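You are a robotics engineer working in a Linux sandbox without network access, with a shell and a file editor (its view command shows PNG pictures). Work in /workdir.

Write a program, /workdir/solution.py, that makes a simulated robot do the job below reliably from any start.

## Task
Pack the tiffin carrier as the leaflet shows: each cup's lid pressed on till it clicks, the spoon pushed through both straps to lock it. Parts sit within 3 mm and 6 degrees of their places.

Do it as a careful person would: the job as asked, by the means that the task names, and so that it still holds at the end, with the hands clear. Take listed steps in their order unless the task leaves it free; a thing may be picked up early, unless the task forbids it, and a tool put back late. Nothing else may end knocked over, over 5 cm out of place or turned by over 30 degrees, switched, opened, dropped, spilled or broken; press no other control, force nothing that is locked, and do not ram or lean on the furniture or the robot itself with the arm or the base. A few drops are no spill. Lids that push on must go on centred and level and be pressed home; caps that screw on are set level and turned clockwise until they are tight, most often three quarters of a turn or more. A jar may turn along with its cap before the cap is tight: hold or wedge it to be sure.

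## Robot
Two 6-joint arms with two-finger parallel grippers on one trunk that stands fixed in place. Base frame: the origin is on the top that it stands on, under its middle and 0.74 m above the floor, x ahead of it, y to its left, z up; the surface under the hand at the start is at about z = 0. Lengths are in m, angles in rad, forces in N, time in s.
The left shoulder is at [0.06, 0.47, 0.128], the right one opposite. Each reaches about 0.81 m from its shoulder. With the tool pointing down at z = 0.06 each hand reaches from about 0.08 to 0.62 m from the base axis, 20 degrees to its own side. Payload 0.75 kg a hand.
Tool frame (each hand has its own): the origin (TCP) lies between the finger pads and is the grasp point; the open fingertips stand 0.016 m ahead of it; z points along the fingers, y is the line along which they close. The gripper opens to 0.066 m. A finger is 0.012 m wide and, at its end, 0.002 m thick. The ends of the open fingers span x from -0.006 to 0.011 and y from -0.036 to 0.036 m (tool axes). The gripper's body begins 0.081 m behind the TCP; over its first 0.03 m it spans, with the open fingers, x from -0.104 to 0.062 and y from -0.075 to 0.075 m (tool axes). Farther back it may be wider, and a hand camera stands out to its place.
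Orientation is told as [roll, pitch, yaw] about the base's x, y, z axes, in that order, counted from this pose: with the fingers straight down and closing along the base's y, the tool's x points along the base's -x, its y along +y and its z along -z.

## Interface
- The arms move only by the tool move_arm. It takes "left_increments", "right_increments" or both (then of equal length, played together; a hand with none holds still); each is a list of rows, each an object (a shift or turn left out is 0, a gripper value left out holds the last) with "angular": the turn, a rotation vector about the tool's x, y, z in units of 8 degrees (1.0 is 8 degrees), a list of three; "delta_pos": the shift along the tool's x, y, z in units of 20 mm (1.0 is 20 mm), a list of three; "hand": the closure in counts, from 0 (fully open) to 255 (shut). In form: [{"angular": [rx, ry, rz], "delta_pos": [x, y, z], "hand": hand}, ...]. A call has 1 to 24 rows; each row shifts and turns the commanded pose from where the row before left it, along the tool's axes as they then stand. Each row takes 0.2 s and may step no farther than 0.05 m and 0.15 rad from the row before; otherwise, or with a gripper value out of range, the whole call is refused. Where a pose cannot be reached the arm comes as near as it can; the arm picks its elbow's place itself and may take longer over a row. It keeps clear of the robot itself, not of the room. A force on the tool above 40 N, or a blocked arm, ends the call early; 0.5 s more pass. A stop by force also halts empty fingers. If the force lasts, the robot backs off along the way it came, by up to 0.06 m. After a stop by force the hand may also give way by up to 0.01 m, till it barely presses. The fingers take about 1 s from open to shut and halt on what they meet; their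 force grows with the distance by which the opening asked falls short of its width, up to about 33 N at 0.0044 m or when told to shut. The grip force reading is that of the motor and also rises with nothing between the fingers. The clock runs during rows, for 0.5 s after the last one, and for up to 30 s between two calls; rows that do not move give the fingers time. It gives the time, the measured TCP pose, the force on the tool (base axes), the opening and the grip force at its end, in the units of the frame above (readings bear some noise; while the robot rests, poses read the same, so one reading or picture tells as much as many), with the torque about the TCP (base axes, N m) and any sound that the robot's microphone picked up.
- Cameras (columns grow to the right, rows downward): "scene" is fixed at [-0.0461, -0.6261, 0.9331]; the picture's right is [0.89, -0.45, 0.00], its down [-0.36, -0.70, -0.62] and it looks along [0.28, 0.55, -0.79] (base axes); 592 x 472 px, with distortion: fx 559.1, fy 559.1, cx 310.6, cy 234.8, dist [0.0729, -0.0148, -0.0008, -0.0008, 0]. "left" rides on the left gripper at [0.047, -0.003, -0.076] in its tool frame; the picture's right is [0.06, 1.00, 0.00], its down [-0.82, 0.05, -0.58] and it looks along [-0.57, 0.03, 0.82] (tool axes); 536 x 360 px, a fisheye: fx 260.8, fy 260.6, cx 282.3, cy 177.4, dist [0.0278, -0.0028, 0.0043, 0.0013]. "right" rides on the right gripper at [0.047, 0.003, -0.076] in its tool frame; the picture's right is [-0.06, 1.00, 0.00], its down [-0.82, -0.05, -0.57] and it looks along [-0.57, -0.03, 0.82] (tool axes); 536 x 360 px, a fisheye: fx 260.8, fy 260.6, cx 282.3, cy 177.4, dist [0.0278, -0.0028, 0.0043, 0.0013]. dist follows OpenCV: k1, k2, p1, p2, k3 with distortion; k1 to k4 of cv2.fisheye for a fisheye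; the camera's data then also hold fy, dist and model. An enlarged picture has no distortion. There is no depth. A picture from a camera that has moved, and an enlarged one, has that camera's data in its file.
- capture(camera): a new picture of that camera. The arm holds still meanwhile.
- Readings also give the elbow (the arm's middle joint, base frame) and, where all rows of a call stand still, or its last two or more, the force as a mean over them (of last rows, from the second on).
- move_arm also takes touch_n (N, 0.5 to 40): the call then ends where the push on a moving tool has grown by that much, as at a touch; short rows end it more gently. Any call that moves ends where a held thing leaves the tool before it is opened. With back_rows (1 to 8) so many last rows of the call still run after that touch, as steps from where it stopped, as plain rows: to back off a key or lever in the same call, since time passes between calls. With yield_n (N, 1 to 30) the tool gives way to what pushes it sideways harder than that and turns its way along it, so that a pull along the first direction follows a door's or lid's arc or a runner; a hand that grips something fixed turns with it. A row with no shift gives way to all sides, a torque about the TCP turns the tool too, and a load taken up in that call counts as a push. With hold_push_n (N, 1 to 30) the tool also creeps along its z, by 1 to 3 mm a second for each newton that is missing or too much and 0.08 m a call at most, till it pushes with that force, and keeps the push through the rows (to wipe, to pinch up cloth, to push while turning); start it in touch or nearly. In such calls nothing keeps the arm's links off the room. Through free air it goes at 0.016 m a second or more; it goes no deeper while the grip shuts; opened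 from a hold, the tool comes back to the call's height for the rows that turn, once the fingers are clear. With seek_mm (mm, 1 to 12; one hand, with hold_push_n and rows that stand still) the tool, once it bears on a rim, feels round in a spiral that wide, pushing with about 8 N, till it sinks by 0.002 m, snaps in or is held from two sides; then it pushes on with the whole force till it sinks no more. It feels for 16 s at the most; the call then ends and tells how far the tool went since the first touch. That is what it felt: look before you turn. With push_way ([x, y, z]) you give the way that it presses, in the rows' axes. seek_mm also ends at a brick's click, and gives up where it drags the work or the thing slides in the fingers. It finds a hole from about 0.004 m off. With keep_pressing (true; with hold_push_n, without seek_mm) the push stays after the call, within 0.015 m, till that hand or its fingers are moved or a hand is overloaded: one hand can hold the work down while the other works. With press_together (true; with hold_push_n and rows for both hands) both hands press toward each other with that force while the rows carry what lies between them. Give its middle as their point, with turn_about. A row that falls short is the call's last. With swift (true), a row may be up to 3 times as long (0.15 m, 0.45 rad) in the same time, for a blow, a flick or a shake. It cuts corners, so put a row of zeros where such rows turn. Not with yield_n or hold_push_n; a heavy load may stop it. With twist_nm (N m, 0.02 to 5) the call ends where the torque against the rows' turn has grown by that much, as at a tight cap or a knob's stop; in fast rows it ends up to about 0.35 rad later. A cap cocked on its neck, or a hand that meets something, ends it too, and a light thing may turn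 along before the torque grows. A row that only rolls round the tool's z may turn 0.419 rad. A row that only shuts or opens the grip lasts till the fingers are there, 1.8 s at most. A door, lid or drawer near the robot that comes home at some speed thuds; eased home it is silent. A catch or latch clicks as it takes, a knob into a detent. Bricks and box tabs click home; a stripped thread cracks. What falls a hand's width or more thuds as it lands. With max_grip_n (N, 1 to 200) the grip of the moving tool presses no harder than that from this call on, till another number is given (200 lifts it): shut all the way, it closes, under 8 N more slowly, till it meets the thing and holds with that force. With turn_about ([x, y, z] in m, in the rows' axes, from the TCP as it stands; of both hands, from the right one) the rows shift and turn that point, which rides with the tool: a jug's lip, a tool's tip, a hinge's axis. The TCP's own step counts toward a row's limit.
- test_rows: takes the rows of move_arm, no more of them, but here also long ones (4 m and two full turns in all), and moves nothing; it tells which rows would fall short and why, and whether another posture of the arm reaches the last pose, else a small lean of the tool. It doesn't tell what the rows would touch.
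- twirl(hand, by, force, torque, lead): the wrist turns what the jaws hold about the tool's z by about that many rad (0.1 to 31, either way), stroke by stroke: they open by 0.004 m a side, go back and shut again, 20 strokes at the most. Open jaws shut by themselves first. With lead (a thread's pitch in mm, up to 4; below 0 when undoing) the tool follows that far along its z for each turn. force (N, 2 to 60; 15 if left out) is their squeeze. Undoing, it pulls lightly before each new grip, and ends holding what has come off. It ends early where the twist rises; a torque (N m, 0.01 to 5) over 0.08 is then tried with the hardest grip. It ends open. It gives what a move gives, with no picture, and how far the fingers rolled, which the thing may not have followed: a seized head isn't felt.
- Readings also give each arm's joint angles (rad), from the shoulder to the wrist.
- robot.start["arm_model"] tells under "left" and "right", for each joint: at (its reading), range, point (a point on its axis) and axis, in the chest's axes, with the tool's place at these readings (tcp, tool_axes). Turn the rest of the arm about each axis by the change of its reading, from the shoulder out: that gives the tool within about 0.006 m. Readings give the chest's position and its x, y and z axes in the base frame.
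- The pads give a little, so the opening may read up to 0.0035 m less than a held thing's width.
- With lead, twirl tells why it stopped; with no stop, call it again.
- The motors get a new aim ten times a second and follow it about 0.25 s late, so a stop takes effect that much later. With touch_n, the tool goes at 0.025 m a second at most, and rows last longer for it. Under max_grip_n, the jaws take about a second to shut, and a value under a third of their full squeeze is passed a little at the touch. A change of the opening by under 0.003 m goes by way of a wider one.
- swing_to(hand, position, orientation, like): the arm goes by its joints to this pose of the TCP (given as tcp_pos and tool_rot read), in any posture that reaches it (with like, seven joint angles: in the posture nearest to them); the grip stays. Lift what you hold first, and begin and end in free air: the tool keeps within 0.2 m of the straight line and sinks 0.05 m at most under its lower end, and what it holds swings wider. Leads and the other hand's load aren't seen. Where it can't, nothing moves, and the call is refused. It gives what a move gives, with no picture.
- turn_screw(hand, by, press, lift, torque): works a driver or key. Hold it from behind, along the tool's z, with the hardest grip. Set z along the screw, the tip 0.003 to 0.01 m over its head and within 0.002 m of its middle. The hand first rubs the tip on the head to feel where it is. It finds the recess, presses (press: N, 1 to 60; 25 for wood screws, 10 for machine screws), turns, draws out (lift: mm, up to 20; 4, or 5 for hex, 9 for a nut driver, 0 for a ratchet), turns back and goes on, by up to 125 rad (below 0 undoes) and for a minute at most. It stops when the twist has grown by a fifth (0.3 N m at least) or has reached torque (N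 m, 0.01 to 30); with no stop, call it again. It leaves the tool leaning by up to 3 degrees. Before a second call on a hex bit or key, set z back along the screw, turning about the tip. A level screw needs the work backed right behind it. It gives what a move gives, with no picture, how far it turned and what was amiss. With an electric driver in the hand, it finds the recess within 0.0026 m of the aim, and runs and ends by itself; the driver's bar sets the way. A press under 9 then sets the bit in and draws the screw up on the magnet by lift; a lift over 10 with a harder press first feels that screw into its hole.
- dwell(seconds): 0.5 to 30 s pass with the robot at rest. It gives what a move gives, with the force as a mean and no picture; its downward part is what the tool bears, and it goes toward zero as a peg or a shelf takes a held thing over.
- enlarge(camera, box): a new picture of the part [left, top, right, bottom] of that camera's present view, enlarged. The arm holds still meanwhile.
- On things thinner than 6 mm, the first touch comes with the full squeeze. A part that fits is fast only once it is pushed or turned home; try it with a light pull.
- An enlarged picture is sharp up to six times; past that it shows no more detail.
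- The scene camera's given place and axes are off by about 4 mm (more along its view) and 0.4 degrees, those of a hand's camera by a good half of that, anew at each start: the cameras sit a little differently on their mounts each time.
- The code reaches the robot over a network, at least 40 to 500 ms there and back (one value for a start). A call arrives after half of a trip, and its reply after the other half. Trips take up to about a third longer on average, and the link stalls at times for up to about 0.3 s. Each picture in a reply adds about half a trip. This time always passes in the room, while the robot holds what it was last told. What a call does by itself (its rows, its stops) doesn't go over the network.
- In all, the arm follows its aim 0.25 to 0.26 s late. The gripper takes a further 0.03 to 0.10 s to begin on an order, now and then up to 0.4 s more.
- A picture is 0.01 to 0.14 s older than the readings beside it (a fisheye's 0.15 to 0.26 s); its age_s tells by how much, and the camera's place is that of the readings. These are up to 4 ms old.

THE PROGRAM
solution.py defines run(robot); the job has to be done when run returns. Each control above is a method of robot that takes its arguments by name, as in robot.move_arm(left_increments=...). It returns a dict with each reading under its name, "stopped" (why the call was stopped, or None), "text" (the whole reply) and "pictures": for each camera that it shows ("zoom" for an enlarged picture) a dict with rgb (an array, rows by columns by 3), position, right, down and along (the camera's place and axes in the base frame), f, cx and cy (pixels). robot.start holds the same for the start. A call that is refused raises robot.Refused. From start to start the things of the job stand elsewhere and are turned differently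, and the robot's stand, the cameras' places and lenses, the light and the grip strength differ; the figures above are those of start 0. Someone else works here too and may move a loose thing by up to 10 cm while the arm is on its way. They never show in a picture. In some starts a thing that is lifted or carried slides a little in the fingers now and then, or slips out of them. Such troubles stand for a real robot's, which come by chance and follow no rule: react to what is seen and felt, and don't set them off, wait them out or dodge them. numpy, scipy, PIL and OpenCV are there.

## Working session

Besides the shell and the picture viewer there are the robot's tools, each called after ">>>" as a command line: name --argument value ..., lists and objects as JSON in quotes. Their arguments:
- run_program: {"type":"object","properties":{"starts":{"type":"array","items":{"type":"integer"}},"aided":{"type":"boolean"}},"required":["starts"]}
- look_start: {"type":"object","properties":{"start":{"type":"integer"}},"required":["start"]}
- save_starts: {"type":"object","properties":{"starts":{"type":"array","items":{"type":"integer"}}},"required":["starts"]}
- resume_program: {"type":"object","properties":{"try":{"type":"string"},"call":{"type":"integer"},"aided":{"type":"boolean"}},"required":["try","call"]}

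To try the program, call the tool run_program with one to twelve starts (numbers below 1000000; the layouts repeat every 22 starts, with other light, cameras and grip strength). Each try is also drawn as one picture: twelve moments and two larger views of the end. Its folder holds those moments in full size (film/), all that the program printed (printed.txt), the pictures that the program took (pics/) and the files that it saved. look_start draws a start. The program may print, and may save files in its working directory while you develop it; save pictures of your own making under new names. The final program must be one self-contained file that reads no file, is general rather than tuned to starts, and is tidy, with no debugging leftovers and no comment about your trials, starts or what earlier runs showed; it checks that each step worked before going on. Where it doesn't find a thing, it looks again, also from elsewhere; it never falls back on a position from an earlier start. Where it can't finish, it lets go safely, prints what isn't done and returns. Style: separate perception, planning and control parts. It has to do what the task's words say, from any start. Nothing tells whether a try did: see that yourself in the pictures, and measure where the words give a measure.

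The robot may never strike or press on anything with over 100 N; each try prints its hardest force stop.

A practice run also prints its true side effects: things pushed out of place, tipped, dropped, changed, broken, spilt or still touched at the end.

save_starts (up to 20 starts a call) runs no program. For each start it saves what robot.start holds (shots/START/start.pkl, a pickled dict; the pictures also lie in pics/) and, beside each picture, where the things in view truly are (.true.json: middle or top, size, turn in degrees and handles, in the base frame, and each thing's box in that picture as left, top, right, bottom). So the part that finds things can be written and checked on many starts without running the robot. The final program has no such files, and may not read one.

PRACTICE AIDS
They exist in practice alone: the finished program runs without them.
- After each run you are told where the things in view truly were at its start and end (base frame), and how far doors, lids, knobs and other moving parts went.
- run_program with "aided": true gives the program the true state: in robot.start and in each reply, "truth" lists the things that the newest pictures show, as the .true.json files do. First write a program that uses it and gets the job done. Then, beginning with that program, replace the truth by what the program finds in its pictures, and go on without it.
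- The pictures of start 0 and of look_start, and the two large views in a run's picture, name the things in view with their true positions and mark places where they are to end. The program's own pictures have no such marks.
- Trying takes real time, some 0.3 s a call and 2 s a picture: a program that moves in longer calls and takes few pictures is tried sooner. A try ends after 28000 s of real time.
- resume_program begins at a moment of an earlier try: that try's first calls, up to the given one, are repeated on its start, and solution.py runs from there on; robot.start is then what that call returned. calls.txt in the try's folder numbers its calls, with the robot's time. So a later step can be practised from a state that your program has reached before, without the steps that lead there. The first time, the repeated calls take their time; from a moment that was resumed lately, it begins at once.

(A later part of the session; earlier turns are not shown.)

```bash
cd /workdir && cat src/40_world.py
```

```text
# ======================================================================================
# Perception: the world model
# ======================================================================================

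STILL = spread(0, 0, 0, 0)


class Thing:
    """A part or a camera, with its pose relative to its bearer: a limb, a thing or none."""

    def __init__(self, kind, local, bearer=None):
        self.kind, self.shape = kind, SHAPES.get(kind)
        self.local, self.bearer = local, bearer

    def pose(self):
        return base_of(self.bearer) @ self.local

    def goes_with(self, other):
        return other in (self, self.bearer) or isinstance(self.bearer, Thing) and self.bearer.goes_with(other)

    def correct(self, change):
        self.local = nudged(self.local, change)


def base_of(bearer):
    return np.eye(4) if bearer is None else bearer.pose()


def axes_of(bearer):
    """Turns a delta from the bearer's axes into the base's."""
    return np.kron(np.eye(2), base_of(bearer)[:3, :3])


class World:
    """A Kalman filter over the poses of things and cameras and the errors of the limbs.

    A thing that has gone missing stays among the things, as an obstacle, until it is found.
    """

    def __init__(self, start):
        self.things, self.slots, self.doubt = [], {}, np.zeros((0, 0))
        self.clutter, self.ground = [], []
        self.limbs = {name: self.enrol(Limb(name, start), Limb.DOUBT) for name in HANDS}
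        self.cameras = {}
        for name, data in start["pictures"].items():
            limb = self.limbs.get(name)
            camera = Thing("camera", inverse(base_of(limb)) @ camera_pose(data), limb)
            doubt = spread(2.3, 2.8, 0.25, 0.25) if limb else spread(5, 6, 0.45, 0.45)
            self.cameras[name] = self.enrol(camera, doubt)
        self.missing = [self.enrol(Thing(kind, pose()), np.zeros((6, 6)))
                        for kind, count in KIT.items() for _ in range(count)]

    def enrol(self, item, doubt):
        slot = self.slots[item] = slice(len(self.doubt), len(self.doubt) + len(doubt))
        self.doubt = np.pad(self.doubt, (0, len(doubt)))
        self.doubt[slot, slot] = doubt
        return item

    def known(self):
        return [thing for thing in self.things if not any(map(thing.goes_with, self.missing))]

    def loose(self, kind):
        return [thing for thing in self.known() if thing.kind == kind and thing.bearer is None]

    def lose(self, thing):
        if thing not in self.missing:
            self.missing.append(thing)

    def find(self, thing, place, doubt):
        """Takes a missing thing to be at this place, whatever was known of it before."""
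        slot = self.slots[thing]
        self.doubt[slot] = self.doubt[:, slot] = 0
        self.doubt[slot, slot] = doubt
        thing.bearer, thing.local = None, place
        self.missing.remove(thing)
        self.ground.append(carry(place, thing.shape.skin[::12])[:, :2])
        if thing not in self.things:
            self.things.append(thing)

    def held_by(self, limb):
        return next((thing for thing in self.things if thing.bearer is limb), None)

    def slopes(self, item, origin):
        """How the item's delta about this origin depends on the state."""
        if item is None:
            return np.zeros((6, len(self.doubt)))
        is_limb = isinstance(item, Limb)
        result = self.slopes(None if is_limb else item.bearer, origin)
        own = item.sensitivity() if is_limb else axes_of(item.bearer)
        result[:, self.slots[item]] = lever(origin - item.pose()[:3, 3]) @ own
        return result

    def surprise(self, rows, values, noise):
        return values @ np.linalg.solve(rows @ self.doubt @ rows.T + noise, values)

    def update(self, rows, values, noise):
        shared = rows @ self.doubt
        gain = np.linalg.solve(shared @ rows.T + noise, shared).T
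        lessened = self.doubt - gain @ shared
        self.doubt = (lessened + lessened.T) / 2
        for item, slot in self.slots.items():
            item.correct(gain[slot] @ values)

    def loosen(self, thing, doubt):
        """Allows that the thing has moved on its bearer."""
        axes, slot = axes_of(thing.bearer), self.slots[thing]
        self.doubt[slot, slot] += axes.T @ doubt @ axes

    def unsettle(self, limb, angles):
        """Allows that the joints' offsets have changed by about these angles."""
        index = self.slots[limb].start + np.arange(6)
        self.doubt[index, index] += np.square(angles)

    def pin(self, thing, place, doubt, reference=None):
        """Takes in that the thing stands at this place, as seen from the reference."""
        origin = thing.pose()[:3, 3]
        rows = self.slopes(thing, origin) - self.slopes(reference, origin)
        self.update(rows, difference(place, thing.pose()), doubt)

    def hand_over(self, thing, bearer):
        place = thing.pose()
        change = np.eye(len(self.doubt))
        change[self.slots[thing]] = axes_of(bearer).T @ (self.slopes(thing, place[:3, 3])
                                                         - self.slopes(bearer, place[:3, 3]))
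        self.doubt = change @ self.doubt @ change.T
        thing.bearer, thing.local = bearer, inverse(base_of(bearer)) @ place

    def fixtures(self):
        return [(HEAD_POLE, pose())] + [limb.base() for limb in self.limbs.values()] + self.clutter


class Eyes:
    """Takes pictures and corrects the world model by them."""

    def __init__(self, robot, world):
        self.robot, self.world = robot, world
        self.scene_lens = Lens(robot.start["pictures"]["scene"])

    def hand_picture(self, limb):
        picture = Picture(self.robot.capture(camera=limb.name)["pictures"][limb.name], limb.name)
        start = self.robot.start
        mount = inverse(Limb(limb.name, start).pose()) @ camera_pose(start["pictures"][limb.name])
        limb.read_pose(picture.read_pose @ inverse(mount))
        return picture

    def scene_tile(self, centre, width):
        size = self.scene_lens.size
        half = size / size[0] * np.clip(width, size[0] / 6, size[0]) / 2
        centre = np.clip(centre, half, size - half)
        corners = np.r_[centre - half, centre + half].round().astype(int)
        return self.robot.enlarge(camera="scene", box=corners.tolist())["pictures"]["zoom"]

    def scene_picture(self, point, radius):
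        """An enlarged view of a ball."""
        seen = carry(inverse(self.world.cameras["scene"].pose()), point)
        width = 2.6 * radius * self.scene_lens.focal[0] / seen[2]
        return Picture(self.scene_tile(self.scene_lens.project(seen), width), "scene")

    def overview(self):
        size = self.scene_lens.size
        return Picture(mosaic([self.scene_tile(size * [u, v], 0.37 * size[0])
                               for u, v in itertools.product((0, 0.5, 1), repeat=2)]), "scene")

    def screens(self, picture, things=(), margin=-0.3 * MM):
        """What may hide these things in the picture."""
        world = self.world
        screens = [(*fixture, 3 * MM) for fixture in world.fixtures()]
        for name, limb in world.limbs.items():
            if name == picture.camera:
                screens += [(*link, 1.2 * MM) for link in limb.shapes() if link[0] is not PALM]
            else:
                screens += [(*link, 3 * MM) for link in limb.shapes()]
        return screens + [(t.shape, t.pose(), margin) for t in world.known() if t not in things]

    def outline(self, picture, thing):
        return visible_outline(thing.shape, thing.pose(), picture, self.world.cameras[picture.camera].pose(),
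                               self.screens(picture, [thing]))

    def match(self, picture, anchor, samples, slack):
        """Fits edge samples that go with the anchor, which may have moved within the slack."""
        world, camera = self.world, self.world.cameras[picture.camera]
        origin = samples[:, 0].mean(axis=0)
        slopes = world.slopes(anchor, origin) - world.slopes(camera, origin)
        shift = lever(origin - base_of(anchor)[:3, 3])
        return Fit(picture, camera.pose(), samples, origin,
                   slopes @ world.doubt @ slopes.T + shift @ slack @ shift.T)

    def reading(self, fit, anchor, blur=STILL):
        """Rows, values and noise for the filter; the blur is what the samples' own errors leave open."""
        camera = self.world.cameras[fit.picture.camera]
        slopes = self.world.slopes(anchor, fit.origin) - self.world.slopes(camera, fit.origin)
        floor = np.hypot(0.2, 0.4 * fit.pixel / MM)
        noise = np.eye(6) + fit.rows @ (blur + spread(floor, floor, 0.25, 0.2)) @ fit.rows.T
        return fit.rows @ slopes, fit.values, noise

    def measure(self, picture, thing, slack=STILL, whole=False):
        """Corrects the thing's pose; as a whole, it is seen with all that it bears.

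        Tells whether it is there, or None if the picture cannot show that.
        """
        parts = [t for t in self.world.known() if t.goes_with(thing)] if whole else [thing]
        outlines = [self.outline(picture, part) for part in parts]
        samples = np.concatenate([outline for outline, _ in outlines])
        if len(samples) < 16 or max(share for _, share in outlines) < 0.15:
            return None
        fit = self.match(picture, thing, samples, STILL)
        if slack.any():
            wider = self.match(picture, thing, samples, slack)
            fit = wider if wider.quality > fit.quality + 0.03 else fit
        if fit.quality < 0.42:
            return False
        reading = self.reading(fit, thing)
        if self.world.surprise(*reading) > 14:
            self.world.loosen(thing, slack)
        if self.world.surprise(*reading) > 60:
            return False
        self.world.update(*reading)
        return True

    def align(self, picture):
        """Finds where a hand's camera is from all the things that are roughly known."""
        limb = self.world.limbs[picture.camera]
        samples = np.concatenate([self.outline(picture, thing)[0] for thing in self.world.known()
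                                  if not thing.goes_with(limb)] + [np.zeros((0, 4, 3))])
        if len(samples) > 30:
            fit = self.match(picture, None, samples, spread(2, 2, 0.1, 0.1))
            reading = self.reading(fit, None, spread(2, 2, 0.5, 0.5))
            if fit.quality > 0.3 and self.world.surprise(*reading) < 30:
                self.world.update(*reading)

    def check_mount(self, picture):
        """Finds how a hand's camera sits from the fingers that it shows."""
        limb, camera = self.world.limbs[picture.camera], self.world.cameras[picture.camera]
        samples = np.concatenate([visible_outline(*finger, picture, camera.pose(), [])[0]
                                  for finger in limb.shapes()[3:]])
        blur = spread(0.2, 0.3, 0.3, 0.3)
        fit = self.match(picture, limb, samples, blur)
        reading = self.reading(fit, limb, blur)
        if fit.quality > 0.5 and self.world.surprise(*reading) < 30:
            self.world.update(*reading)
```

```bash
cd /workdir && cat src/50_finder.py src/60_planning.py
```

```text
# ======================================================================================
# Perception: finding things whose place is not known
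#
# A thing's level edges at a few heights are swept over the picture's edges as seen from
# above. Each peak is then tested by its colour and by a fit of the whole outline.
# ======================================================================================

Sighting = namedtuple("Sighting", "score kind place fit")
TABLE = np.array([[-0.15, -0.7], [0.95, 1.0]])
RIMS = {"frame": [9.3, 5.2], "rice tier": [62], "empty tier": [62], "pickle cup": [32],
        "chutney cup": [32], "lid": [8.8], "cover": [9], "spoon": [0], "leaflet": [0, 260]}
SWEPT_YAWS = {"spoon": np.arange(0, 360, 4) * DEG, "leaflet": np.arange(-40, 40, 1) * DEG}
FACES = {"rice tier": (45, 55), "empty tier": (45, 55), "pickle cup": (25, 24), "chutney cup": (25, 24),
         "lid": (22, 9), "cover": (55, 9), "frame": (55, 5)}


def peaks(scores, distance, count):
    """The columns and rows of the highest local maxima."""
    highest = cv2.dilate(scores, np.ones((2 * distance + 1,) * 2))
    rows, columns = np.nonzero((scores >= highest) & (scores > 0.08))
    return np.c_[columns, rows][np.argsort(-scores[rows, columns])[:count]]


def disc(radius, height, least=0.0):
    """Points spread evenly over a level disc, or over its outer part."""
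    share = np.linspace(least, 1, 90) ** 0.5
    angles = 2.4 * np.arange(90)
    return np.c_[radius * share * np.cos(angles), radius * share * np.sin(angles), 0 * share + height] * MM


class Search:
    """Looks for the missing things in one picture."""

    def __init__(self, eyes, picture):
        self.eyes, self.world, self.picture = eyes, eyes.world, picture
        self.camera = self.world.cameras[picture.camera].pose()

    def run(self, floor=0):
        """Takes in the best sightings first; each of them then hides the edges that it explains."""
        world, readings = self.world, []
        sightings = [self.sighting(kind, place) for kind in sorted({thing.kind for thing in world.missing})
                     for place in self.candidates(kind, floor) if self.has_colour(kind, place)]
        for _, kind, place, _ in sorted((s for s in sightings if s.score > 0), key=lambda s: -s.score):
            wanted = [thing for thing in world.missing if thing.kind == kind]
            again = wanted and self.has_room(kind, place) and self.verify(kind, place)
            if again and again.score > 0:
                thing = min(wanted, key=lambda t: norm(t.pose()[:3, 3] - place[:3, 3]))
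                world.find(thing, place, spread(200, 6 if kind == "spoon" else 0.1, 0.05, 30))
                readings.append(self.eyes.reading(again.fit, thing))
        if readings:
            rows, values, noises = zip(*readings)
            world.update(np.concatenate(rows), np.concatenate(values), block_diag(*noises))

    def check_yaw(self, thing):
        """Corrects the yaw of a known thing whose lugs were mistaken from afar."""
        best = self.sighting(thing.kind, thing.pose(), [thing])
        turn = wrapped(2 * yaw_of(inverse(thing.pose()) @ best.place)) / 2
        if abs(turn) > 5 * DEG and best.score > max(0, self.verify(thing.kind, thing.pose(), [thing]).score):
            thing.local = thing.local @ pose(rot=rot_z(turn))
            self.world.loosen(thing, spread(1, 0, 0, 5))

    def rods(self):
        """The places of the upright blue rods that the picture shows."""
        red, green, blue = np.moveaxis(cv2.GaussianBlur(self.picture.rgb, (0, 0), 1) + 4.0, 2, 0)
        bluish = np.pad((blue > 1.12 * green) & (blue > 1.5 * red), 2).astype(np.float32)
        grid = np.stack(np.meshgrid(*(np.arange(*span, 3 * MM) for span in TABLE.T), 0), axis=-1)[:, :, 0]
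        share = np.mean([sample(bluish, self.pixels(grid.reshape(-1, 3) + UP * z) + 2)
                         for z in np.linspace(40, 135, 9) * MM], axis=0).reshape(grid.shape[:2])
        return [pose(grid[v, u]) for u, v in peaks(cv2.GaussianBlur(share, (0, 0), 1), 8, 8) if share[v, u] > 0.7]

    def pixels(self, points):
        return self.picture.lens.project(carry(inverse(self.camera), points))

    def from_above(self, height):
        """The picture's edge points, with normals and weights, as if they all lay at this height."""
        picture, eye = self.picture, self.camera[:3, 3]
        rays = [picture.lens.rays(spots) @ self.camera[:3, :3].T
                for spots in (picture.spots, picture.spots + picture.normals[:, ::-1] * [1, -1])]
        spots, ahead = (eye[:2] + ray[:, :2] * (height - eye[2]) / np.minimum(ray[:, 2:], -1e-3) for ray in rays)
        return spots, unit(ahead - spots)[:, ::-1] * [1, -1], picture.weights

    def candidates(self, kind, floor):
        shape, yaws = SHAPES[kind], SWEPT_YAWS.get(kind, [0])
        floor += 9 * MM * (kind == "spoon")
        cell = 3.5 * MM if kind in SWEPT_YAWS else max(1.6 * MM, shape.high[1] / 30)
        solids = [s for s in shape.solids if s.drawn and (kind in SWEPT_YAWS or isinstance(s, Tube))]
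        samples = np.concatenate([solid.edges(3 * cell) for solid in solids])
        layers = [(EdgeMap(*self.from_above(floor + height * MM), *TABLE, cell),
                   samples[(abs(samples[:, 0, 2] - height * MM) < 1.5 * MM) & (abs(samples[:, 1, 2]) < 0.1)])
                  for height in RIMS[kind]]
        best = best_yaw = 0
        for yaw in yaws:
            turned = [(edges, rim[::1 + len(rim) // 70] @ rot_z(yaw).T) for edges, rim in layers]
            scores = np.mean([edges.sweep(rim[:, 0, :2], np.cross(rim[:, 1], UP)) for edges, rim in turned], axis=0)
            best, best_yaw = np.maximum(best, scores), np.where(scores > best, yaw, best_yaw)
        return [pose([*(TABLE[0] + cell * np.array([u, v])), floor], rot_z(best_yaw[v, u]))
                for u, v in peaks(best, 4, 8 if kind in SWEPT_YAWS else 60 if kind in ROUND else 16)]

    def colour(self, points):
        """Redness, yellowness and brightness, as logarithms, in the upper middle of their range."""
        points = unscreened(points[:, None], self.picture, self.camera, self.eyes.screens(self.picture))[:, 0]
        if len(points) < 10:
            return np.full(3, np.nan)
        red, green, blue = sample(self.picture.rgb, self.pixels(points)).T + 4
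        return np.percentile(np.log([red / green, green / blue, red + green + blue]), 60, axis=1)

    def has_colour(self, kind, place):
        if kind not in FACES:
            return True
        red, yellow, bright = self.colour(carry(place, disc(*FACES[kind])))
        if kind == "pickle cup":
            return red > 0.4
        if kind == "chutney cup":
            return red < 0 and yellow > 0.55
        if kind == "rice tier":
            return -0.05 < red < 0.4 and yellow > 0.28
        grey = abs(red) < 0.2 and yellow < 0.26
        return grey and (kind != "lid" or bright > self.colour(carry(place, disc(55, 0, 0.5)))[2] + 0.15)

    def has_room(self, kind, place):
        core = carry(place, SHAPES[kind].centre + 0.8 * (SHAPES[kind].skin - SHAPES[kind].centre))
        return all(t.shape.gap_to(carry(inverse(t.pose()), core), MM) > 0
                   for t in self.world.known() if t.bearer is None)

    def sighting(self, kind, place, without=()):
        """The best score and place among the likeliest yaws."""
        return max((self.verify(kind, option, without) for option in self.turns(kind, place)),
                   key=lambda sighting: sighting.score)

    def turns(self, kind, place):
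        """The place at the yaws at which the picture best bears out the lugs or straps."""
        picture, shape = self.picture, SHAPES[kind]
        if kind in SWEPT_YAWS or kind in ROUND:
            return [place]
        fittings = [solid for solid in shape.solids if isinstance(solid, Hull)]
        pixel = norm(carry(place, shape.centre) - self.camera[:3, 3]) / picture.lens.focal[0]
        centre, reach = self.pixels(carry(place, shape.centre)), 1.6 * shape.radius / pixel
        edges = EdgeMap(picture.spots, picture.normals, picture.weights, centre - reach, centre + reach,
                        max(1, (2.5 if kind == "frame" else 1.2) * MM / pixel))

        def support(option):
            samples = shape.outline(carry(inverse(option), self.camera[:3, 3]), 3 * MM, False, fittings)
            spots, ahead = (self.pixels(carry(option, samples[:, 0] + samples[:, 1] * d)) for d in (0, MM))
            return (edges.support(spots, (ahead - spots)[:, ::-1] * [1, -1]) - 0.05).sum()

        options = [place @ pose(rot=rot_z(yaw * DEG)) for yaw in range(0, 180, 3)]
        scores = np.array([support(option) for option in options])
        tops = np.flatnonzero((scores >= np.roll(scores, 1)) & (scores >= np.roll(scores, -1)))
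        return [options[k] for k in tops[np.argsort(-scores[tops])[:3]]]

    def verify(self, kind, place, without=()):
        """How well the picture bears out a thing there (above zero if it does), with the fitted place."""
        screens = self.eyes.screens(self.picture, without, margin=2 * MM)
        samples, share = visible_outline(SHAPES[kind], place, self.picture, self.camera, screens)
        if len(samples) < 16 or share < 0.4:
            return Sighting(-1, kind, place, None)
        fit = Fit(self.picture, self.camera, samples, place[:3, 3], spread(3, 0.1, 0.5, 2))
        score = fit.quality - 0.55 - 0.2 * (1 - share)
        return Sighting(score, kind, nudged(place, fit.delta * [1, 1, 0, 0, 0, 1]), fit)


# ======================================================================================
# Planning: grasps
#
# A grasp holds the tool's pose in the part's axes, the part's width there, the openings
# for taking and for letting go, and what it costs to choose it.
# ======================================================================================

Grasp = namedtuple("Grasp", "tool width opening release cost")
Transfer = namedtuple("Transfer", "limb grasp turn place cost")


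def pinch(point, bearing, lean, roll=0):
    """The tool pose that closes along the bearing, its pads reaching down to the point."""
    rot = rot_z((bearing - 90) * DEG) @ rot_x(roll * DEG) @ rot_y(lean * DEG) @ TOOL_DOWN
    pad = np.multiply(point, MM) + UP * PAD_RADIUS * (abs(rot[2, 0]) + abs(rot[2, 2]))
    return pose(pad - rot @ PAD, rot)


def both_ways(*angles):
    return [0] + [side * angle for angle in angles for side in (-1, 1)]


def grasps_for(thing):
    def family(point, bearings, leans, sizes, cost=0, roll=0):
        return [Grasp(pinch(point, bearing, lean, roll), *np.multiply(sizes, MM), cost + abs(lean) / 15)
                for bearing in bearings for lean in leans]

    steep = both_ways(15, 28, 38, 45, 50, 54)
    if thing.kind == "lid":
        options = family((0, 0, 8.7), [0], steep, (12.4, 30, 20))
    elif thing.kind in ROUND:
        options = (family((26, 0, 23.5), [0, 180], both_ways(12, 24), (2.3, 16, 8))
                   + family((0, 0, 17), [0], steep, (53, 66, 66), cost=0.3))
    elif thing.kind == "cover":
        options = family((0, 0, 37.5), [0], steep[:7], (8.6, 30, 24))
    elif thing.kind == "spoon":
        depth = min(4, thing.pose()[2, 3] / MM)
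        options = [grasp for roll in both_ways(8, 16, 24) for grasp in
                   family((62, 0, -depth), [90, -90], steep, (12.5, 40, 38), abs(roll) / 4, roll)]
    else:
        floor = 49 if thing.kind == "rice tier" else 44
        options = [grasp for angle in both_ways(15, 30) for grasp in
                   family(rot_z(angle * DEG) @ [0, 63, floor], [90 + angle, angle - 90],
                          both_ways(12, 24), (2.7, 18, 10), abs(angle) / 15)]
    return sorted(options, key=lambda grasp: grasp.cost)


def symmetries(thing):
    count = 24 if thing.kind in ROUND else 1 if thing.kind == "spoon" else 2
    return [pose(rot=rot_z(2 * np.pi * k / count)) for k in range(count)]


# ======================================================================================
# Planning: clearance and paths
# ======================================================================================

def gap_between(movers, obstacles, limit):
    """The least distance between two lists of placed shapes, or the limit if that is less."""
    if not obstacles:
        return limit
    centres = np.array([carry(place, shape.centre) for shape, place in obstacles])
    radii = np.array([shape.radius for shape, _ in obstacles])
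    for shape, place in movers:
        for k in np.flatnonzero(norm(centres - carry(place, shape.centre)) < radii + shape.radius + limit):
            other, where = obstacles[k]
            relative = inverse(where) @ place
            limit = other.gap_to(carry(relative, shape.skin), limit)
            limit = shape.gap_to(carry(inverse(relative), other.skin), limit)
            if limit <= 0:
                return 0
    return limit


def height_of(movers):
    return min((shape.skin @ place[2, :3]).min() + place[2, 3] for shape, place in movers)


def strain(joints):
    """What a posture costs: more near the joints' limits and with the arm stretched."""
    room = np.minimum(joints - JOINT_LOW, JOINT_HIGH - joints).min()
    if room < 0.03 or joints[2] < 0.42 or joints[4] < 0.2:
        return np.inf
    return (max(0, 1 - room / 0.25) ** 2 + 8 * max(0, 1.15 - joints[2]) ** 2
            + 4 * max(0, 0.6 - joints[4]) + 0.04 * joints[5] ** 2)


def straight(limb, start, goal, step=4 * MM):
    """The joint path on which the tool goes straight from one pose to another."""
    delta = difference(goal, start)
    count = int(max(norm(delta[:3]) / step, norm(delta[3:]) / 0.05)) + 1
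    return [limb.solve(nudged(start, delta * (k + 1) / count)) for k in range(count)]


class Planner:
    """Chooses arms, grasps, spots and paths in the world as it is known."""

    def __init__(self, world):
        self.world = world

    def obstacles(self, limb, without=()):
        world = self.world
        links = [link for other in world.limbs.values() if other is not limb for link in other.shapes()]
        things = [(t.shape, t.pose()) for t in world.things if t not in without and not t.goes_with(limb)]
        return world.fixtures() + links + things

    def overhang(self, tool):
        """How far the hand reaches out over the table beyond the things that are known."""
        spots = np.concatenate([carry(t.pose(), t.shape.skin[::12]) for t in self.world.things]
                               + [[[0, 0, 0], self.world.limbs["left"].shoulder[:3, 3]]])
        planes = ConvexHull(spots[:, :2]).equations
        hand = carry(tool, PALM.skin[::12])
        return max(0, (hand[:, :2] @ planes[:, :2].T + planes[:, 2]).max())

    def crowding(self, limb, tools, opening, obstacles):
        """What it costs that the hand passes near things at these poses."""
        gap = 15 * MM
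        for tool in tools:
            links = limb.shapes(limb.solve(tool), opening)
            gap = min(gap, height_of(links[1:3]) / 2, gap_between(links[1:3], obstacles, 2 * gap) / 2)
            gap = gap_between(links[3:], obstacles, gap)
            if gap < 1.5 * MM:
                return np.inf
        return 9 * MM / gap - 0.6 + 12 * self.overhang(tools[0])

    def best_stance(self, limb, ways, opening, obstacles, bound):
        """The cost and index of the best of these ways, each a list of tool poses."""
        costs = [max(strain(limb.true_joints(tool) - limb.errors[:6]) for tool in (way[0], way[-1]))
                 for way in ways]
        best = np.inf, None
        for k in np.argsort(costs):
            if costs[k] >= min(bound, best[0]):
                break
            cost = costs[k] + self.crowding(limb, ways[k], opening, obstacles)
            if cost < min(bound, best[0]):
                best = cost, k
        return best

    def transfer(self, thing, way_in, bound, source=None):
        """The best way to take a thing and bring it to the first pose of the way in.

        The way in holds the thing's poses from its place back to free air.
        """
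        source = thing.pose() if source is None else source
        turns, best = symmetries(thing), None
        for grasp, limb in itertools.product(grasps_for(thing), self.world.limbs.values()):
            obstacles = self.obstacles(limb, [thing])
            ways = [[place @ turn @ grasp.tool for place in way_in] for turn in turns]
            put, j = self.best_stance(limb, ways, grasp.release, obstacles, bound - grasp.cost)
            if j is None:
                continue
            ways = [[raised(source @ turn @ grasp.tool, height) for height in (0, 0.02, 0.05)] for turn in turns]
            take, i = self.best_stance(limb, ways, grasp.opening, obstacles, bound - grasp.cost - put)
            if i is not None:
                bound = grasp.cost + put + take
                best = Transfer(limb, grasp, turns[i], way_in[0] @ turns[j], bound)
        return best

    def route(self, limb, goal, lowest=0):
        """Joint paths, leg by leg, that lead to a tool pose and keep what is held upright."""
        held, obstacles = self.world.held_by(limb), self.obstacles(limb)

        def upright(joints):
            if held is None:
                return joints
            return limb.solve(levelled(limb.pose(joints) @ held.local) @ inverse(held.local))

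        def gap(joints):
            links = limb.shapes(joints)
            load = [(held.shape, links[2][1] @ held.local)] if held else []
            least = min(height_of(links[1:] + load), gap_between(links[2:3] + load, links[:1], 25 * MM))
            return gap_between(links[1:] + load, obstacles, least)

        def via(tool, height, radius):
            tool = raised(tool, max(0, max(lowest, height) - tool[2, 3]))
            outward = (tool[:3, 3] - limb.shoulder[:3, 3]) * [1, 1, 0]
            for reach in np.linspace(min(radius, norm(outward)), 0.36, 12):
                joints = limb.solve(pose(unit(outward) * reach - outward) @ tool)
                if np.isfinite(strain(joints)):
                    break
            return joints

        def leg(first, last):
            count = int(abs(last - first).max() / 0.04 + norm(difference(limb.pose(last), limb.pose(first))[:3]) / 0.02)
            return [upright(first + (last - first) * (k + 1) / (count + 1)) for k in range(count)] + [last]

        ends = limb.joints, limb.solve(goal)
        needs = [min(20 * MM, 0.7 * gap(end)) for end in ends]
        best = -np.inf, None
        for radius, height in itertools.product((1, 0.4, 0.28), (0, 0.1, 0.14, 0.19, 0.25, 0.29, 0.33)):
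            stops = ends[0], via(limb.pose(), height, radius), via(goal, height, radius), ends[1]
            legs = [leg(first, last) for first, last in zip(stops, stops[1:])]
            spare = 0
            for path, need in ((legs[1], 20 * MM), (legs[0], needs[0]), (legs[2], needs[1])):
                for joints in path:
                    if spare > best[0]:
                        within = (joints > JOINT_LOW).all() and (joints < JOINT_HIGH).all()
                        spare = min(spare, gap(joints) - need) if within else -np.inf
            best = max(best, (spare, legs), key=lambda option: option[0])
            if spare == 0:
                break
        if best[0] < -12 * MM:
            raise Setback("no free way for the arm")
        return best[1]
```

```bash
cd /workdir && cat src/70_control.py src/80_job.py exp/e1.py exp/e2.py
```

```text
# ======================================================================================
# Control
# ======================================================================================

class Arm:
    """Drives a limb. A joint rests off its command by its droop and trails it by its friction."""

    FRICTION = np.array([[3, 9, 8, 2.5, 4.5, 2.5], [0, 1.8, 0, 0, 0, 0]]) * 1e-3
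    DROOP = np.array([[0, 3.5, 0, 0, 1.5, 0], [0, 3, 1.7, 8, 4, 0]]) * 1e-3
    COMPLIANCE = np.array([7, 4.2, 2, 25, 12, 60]) * 1e-3

    def __init__(self, robot, world, limb):
        self.robot, self.world, self.limb = robot, world, limb
        self.aim, self.aim_known = limb.reckoned(limb.joints), False
        self.trims = {way: np.zeros(6) for way in (-1, 1)}
        self.reply, self.clicks = robot.start, 0

    def take_in(self, reply):
        self.reply = reply
        self.clicks += "click" in reply["text"].lower()
        for limb in self.world.limbs.values():
            before = limb.joints
            limb.read(reply)
            self.world.unsettle(limb, 0.002 * np.sqrt(abs(limb.joints - before)))

    def command(self, joints, ways, push=0 * UP):
        """The joint command that holds these readings, each joint moving one way or resting."""
        held, tool = self.world.held_by(self.limb), self.limb.pose(joints)
        forces = [(2, PAD, -push)] + ([(2, held.local[:3, 3], -UP * WEIGHTS[held.kind])] if held else [])
        load = gravity_torques(joints)
        trim = (self.trims[1] * (1 + ways) + self.trims[-1] * (1 - ways)) / 2
        return (joints + trim + ways * (self.FRICTION[0] + self.FRICTION[1] * abs(load))
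                - self.DROOP[0] - self.DROOP[1] * load - self.COMPLIANCE * joint_torques(joints, forces))

    def send(self, commands, closure=None):
        """Plays joint commands as rows; the robot keeps its last aim between calls."""
        rows = []
        for goal in map(self.limb.reckoned, commands):
            start, delta = self.aim, difference(goal, self.aim)
            count = int(max(norm(delta[:3]) / 0.048, norm(delta[3:]) / 0.145)) + 1
            for k in range(count):
                aim = nudged(start, delta * (k + 1) / count)
                step = inverse(self.aim) @ aim
                rows.append({"delta_pos": (step[:3, 3] / 0.02).tolist(),
                             "angular": (vector_of(step[:3, :3]) / (8 * DEG)).tolist()})
                self.aim = aim
        if closure is not None:
            rows[0]["hand"] = closure
        for chunk in np.array_split(rows, -(-len(rows) // 24)):
            self.take_in(self.robot.move_arm(**{self.limb.name + "_increments": list(chunk)}))
            if self.reply["stopped"]:
                self.aim, self.aim_known = self.limb.reckoned(self.limb.joints), False
                raise Setback(f"the arm stopped: {self.reply['stopped']}")

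    def regain_aim(self):
        """Sets the robot's aim anew; this needs free air."""
        name = self.limb.name
        self.take_in(self.robot.swing_to(hand=name, position=self.reply[name + "_tcp_pos"],
                                         orientation=self.reply[name + "_tool_rot"],
                                         like=self.reply[name + "_joint angles"]))

    def paced(self, path, speed):
        """One joint vector for each row of a path, starting and ending softly."""
        tools = [self.limb.reckoned(joints) for joints in path]
        deltas = np.array([difference(b, a) for a, b in zip(tools, tools[1:])])
        effort = np.cumsum(np.r_[0, np.maximum(norm(deltas[:, :3]), 0.3 * norm(deltas[:, 3:])) + 1e-9])
        count = int(effort[-1] / (0.2 * speed) + min(2, effort[-1] / 0.01)) + 1
        rates = np.minimum(2.5, np.minimum(np.arange(count), np.arange(count)[::-1]) + 1)
        marks = np.cumsum(rates) / rates.sum() * effort[-1]
        return list(np.array([np.interp(marks, effort, column) for column in np.transpose(path)]).T)

    def follow(self, legs, speed, free=True):
        """Follows joint paths, leading each joint by its friction; in free air it learns the lead."""
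        commands, last = [], self.limb.joints
        for path in legs:
            rows = self.paced([last] + path, speed)
            moves = np.ptp([last] + rows, axis=0) > 0.0012
            for joints in rows:
                ways, last = np.sign(joints - last) * moves, joints
                commands.append(self.command(joints, ways))
        self.send(commands + commands[-1:] + [self.command(last, 0)])
        if free:
            for way, trim in self.trims.items():
                trim += 0.3 * (ways == way) * np.clip(last - self.limb.joints, -0.008, 0.008)
                trim.clip(-0.015, 0.015, out=trim)

    def travel(self, legs):
        if not self.aim_known:
            self.aim = self.limb.reckoned(self.limb.joints)
            self.regain_aim()
            self.aim_known = True
        self.follow(legs, 0.17)

    def slide(self, goal, speed=0.06, free=True):
        self.follow([straight(self.limb, self.limb.pose(), goal)], speed, free)

    def miss(self, goal, point=PAD):
        """How far a point of the tool is from where it would be at the goal; turns count too."""
        tool = self.limb.pose()
        return np.hypot(norm(carry(tool, point) - carry(goal, point)), 0.05 * norm(difference(tool, goal)[3:]))

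    def settle(self, goal, tolerance, point=PAD):
        for _ in range(6):
            if self.miss(goal, point) < tolerance:
                break
            self.slide(goal)

    def press(self, goal, push, rows=3):
        """Aims at the goal while the fingertips push with this force."""
        joints = self.limb.solve(goal)
        ways = np.clip((self.limb.solve(pose(unit(push) * MM) @ goal) - joints) / 0.001, -1, 1)
        start = joints_for(inverse(self.limb.shoulder) @ self.aim)
        self.send(np.linspace(start, self.command(joints, ways, push), rows + 1)[1:])

    def relax(self):
        self.send([self.command(self.limb.joints, 0)])

    def grip(self, opening):
        closure = int(round(255 * (1 - opening / FULL_OPENING)))
        self.take_in(self.robot.move_arm(**{self.limb.name + "_increments": [{"hand": closure}]}))


# ======================================================================================
# The job
# ======================================================================================

WEIGHTS = {"rice tier": 2.0, "empty tier": 1.0, "cover": 0.7, "pickle cup": 0.3, "chutney cup": 0.3,
           "lid": 0.1, "spoon": 0.3}
FRAME_FLOOR, TIER_PITCH, TIER_FLOOR, LID_SEAT, STRAP_TOP = np.array([5, 56, 6, 26.5, 203.3]) * MM
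CUP_RADIUS, CUP_BEARINGS = 32.5 * MM, (90 * DEG, 210 * DEG, 330 * DEG)
NUDGED, SLIPPED = spread(3, 0.1, 0.1, 3), spread(2, 2, 4, 4)
RESTS = {"left": pose([0.30, 0.47, 0.31], TOOL_DOWN),
         "right": pose([0.06, -0.88, 0.31], rot_z(-np.pi / 2) @ TOOL_DOWN)}


class Packer:
    def __init__(self, robot):
        self.world = World(robot.start)
        self.eyes, self.planner = Eyes(robot, self.world), Planner(self.world)
        self.arms = {limb: Arm(robot, self.world, limb) for limb in self.world.limbs.values()}

    def go(self, limb, goal, lowest=0):
        self.arms[limb].travel(self.planner.route(limb, goal, lowest))

    def look(self, limb, thing, slack, whole=False):
        picture = self.eyes.hand_picture(limb)
        return self.eyes.measure(picture, thing, slack, whole)

    def calibrate(self, limb):
        picture = self.eyes.hand_picture(limb)
        self.eyes.check_mount(picture)
        self.eyes.align(picture, self.world.things)
        for thing in sorted(self.world.things, key=lambda t: norm(t.pose()[:3, 3] - limb.pose()[:3, 3]))[:8]:
            self.eyes.measure(picture, thing)

    def take(self, thing, transfer):
        limb, grasp, arm = transfer.limb, transfer.grasp, self.arms[transfer.limb]
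        thing.local = thing.local @ transfer.turn
        arm.grip(FULL_OPENING)
        self.go(limb, raised(thing.pose() @ grasp.tool, 0.07))
        self.calibrate(limb)
        arm.grip(grasp.opening)
        arm.slide(raised(thing.pose() @ grasp.tool, 0.026))
        if not self.look(limb, thing, NUDGED):
            raise Setback(f"the {thing.kind} is not where it was")
        arm.settle(raised(thing.pose() @ grasp.tool, 0.023), 2.5 * MM)
        arm.slide(raised(thing.pose() @ grasp.tool, 0.003))
        arm.settle(thing.pose() @ grasp.tool, 0.8 * MM)
        arm.grip(0)
        self.world.hand_over(thing, limb)
        self.world.loosen(thing, SLIPPED)
        arm.slide(raised(limb.pose(), 0.04))
        if not self.look(limb, thing, SLIPPED):
            raise Setback(f"the {thing.kind} is not in the hand")


def tiles(P):
    size=P.eyes.scene_lens.size
    return [P.eyes.scene_tile(size*np.array([u,v]),size[0]*0.37) for v in (0,.5,1) for u in (0,.5,1)]
def both(P,limb,thing,frame):
    pic=P.eyes.hand_picture(limb); P.eyes.measure(pic,thing,SLIPPED); P.eyes.measure(pic,frame,NUDGED,True)
    pic=P.eyes.scene_picture(carry(frame.pose(),UP*0.15),0.13); P.eyes.measure(pic,frame,NUDGED,True); P.eyes.measure(pic,thing,SLIPPED)
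def put(P,kind,frame,seat,top,force=(3,)):
    L=P.world.limbs['left']
    thing=min(P.world.loose(kind),key=lambda t:norm(t.pose()[:3,3]-L.shoulder[:3,3]))
    tr=P.planner.transfer(thing,[raised(frame.pose()@seat,h) for h in np.linspace(0,top,5)],12)
    if tr is None: say('no transfer',kind); return
    say('== take',kind,tr.limb.name,'cost %.1f/%.1f'%(tr.cost,tr.grasp.cost))
    limb=tr.limb; arm=P.arms[limb]; seat=inverse(frame.pose())@tr.place
    P.take(thing,tr)
    say('inhand',difference(tr.grasp.tool@thing.local,pose())*1e3)
    goal=lambda h: raised(frame.pose()@seat@inverse(thing.local),h)
    P.eyes.scene_picture(carry(frame.pose(),UP*0.1),0.2)
    for t in DEV.truth:
        if t['name']=='tiffin frame' and norm(t['centre'][:2]-frame.pose()[:2,3])>0.006: say('FRAME MOVED',t); frame.local=pose(t['centre'][:2]+[0],rot_z(t['yaw']*DEG)); P.world.loosen(frame,NUDGED)
    P.go(limb,goal(top+0.015))
    both(P,limb,thing,frame)
    arm.settle(goal(top),0.6*MM)
    both(P,limb,thing,frame)
    say('inhand',difference(tr.grasp.tool@thing.local,pose())*1e3)
    arm.settle(goal(top-0.003),0.6*MM)
    for h in list(np.arange(top-0.012,0.012,-0.03))+[0.010,0.005,0.0]: arm.slide(goal(h),0.03)
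    for f in force:
        arm.press(goal(0),-UP*f); say(terr(thing))
    arm.relax()
    P.eyes.hand_picture(limb)
    P.world.hand_over(thing,frame); P.world.loosen(thing,spread(2,3,2,2))
    arm.grip(tr.grasp.release)
    arm.slide(raised(limb.pose(),0.05))
    both(P,limb,thing,frame)
    say('seat',difference(thing.local,seat)*1e3,[ (t['centre'],t['foot_top_z'],t['yaw'],t['tilt']) for t in DEV.truth if norm(t['centre'][:2]-frame.pose()[:2,3])<0.06])
    return thing
def body(R):
    P=Packer(R); w=P.world
    for limb in w.limbs.values(): P.go(limb,RESTS[limb.name],0.31)
    R.capture(camera='scene'); truth_things(P); tiles(P)
    w.things.append(w.enrol(Thing('leaflet',pose([0.58,0.15,0],rot_z(-0.05))),spread(0.01,0.01,0.01,0.01)))
    P.calibrate(w.limbs['left'])
    frame=w.loose('frame')[0]
    for lv,k in enumerate(('rice tier','empty tier','empty tier','cover')):
        z=FRAME_FLOOR+lv*TIER_PITCH
        put(P,k,frame,pose(UP*z),STRAP_TOP+0.008-z)
        if lv==1:
            for a in CUP_BEARINGS[:2]:
                s=pose(rot=rot_z(a))@pose([CUP_RADIUS,0,z+TIER_FLOOR])
                cup=put(P,'pickle cup',frame,s,0.068)
                if cup: c1=cup
            put(P,'lid',frame,raised(levelled(c1.local,s[2,3]),LID_SEAT),0.04,(2,4,6,8,11,14))
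def run(robot): dev_run(robot,body)
def tiles(P):
    size=P.eyes.scene_lens.size
    return [P.eyes.scene_tile(size*np.array([u,v]),size[0]*0.37) for v in (0,.5,1) for u in (0,.5,1)]
def view(x,y,yaw,lean=0): return pose([x,y,0.31],rot_z(yaw*DEG)@rot_y(lean*DEG)@TOOL_DOWN)
def body(R):
    P=Packer(R); w=P.world
    for limb in w.limbs.values(): P.go(limb,RESTS[limb.name],0.31)
    R.capture(camera='scene'); tiles(P)
    L,Q=w.limbs.values()
    P.eyes.hand_picture(L); P.eyes.hand_picture(Q)
    for limb,v in ((L,view(.27,.45,85,10)),(L,view(.24,.27,-105,10)),(Q,view(.28,-.46,100,10)),(Q,view(.36,-.33,35,10))):
        P.go(limb,v,0.31); P.eyes.hand_picture(limb)
def run(robot): dev_run(robot,body)
```

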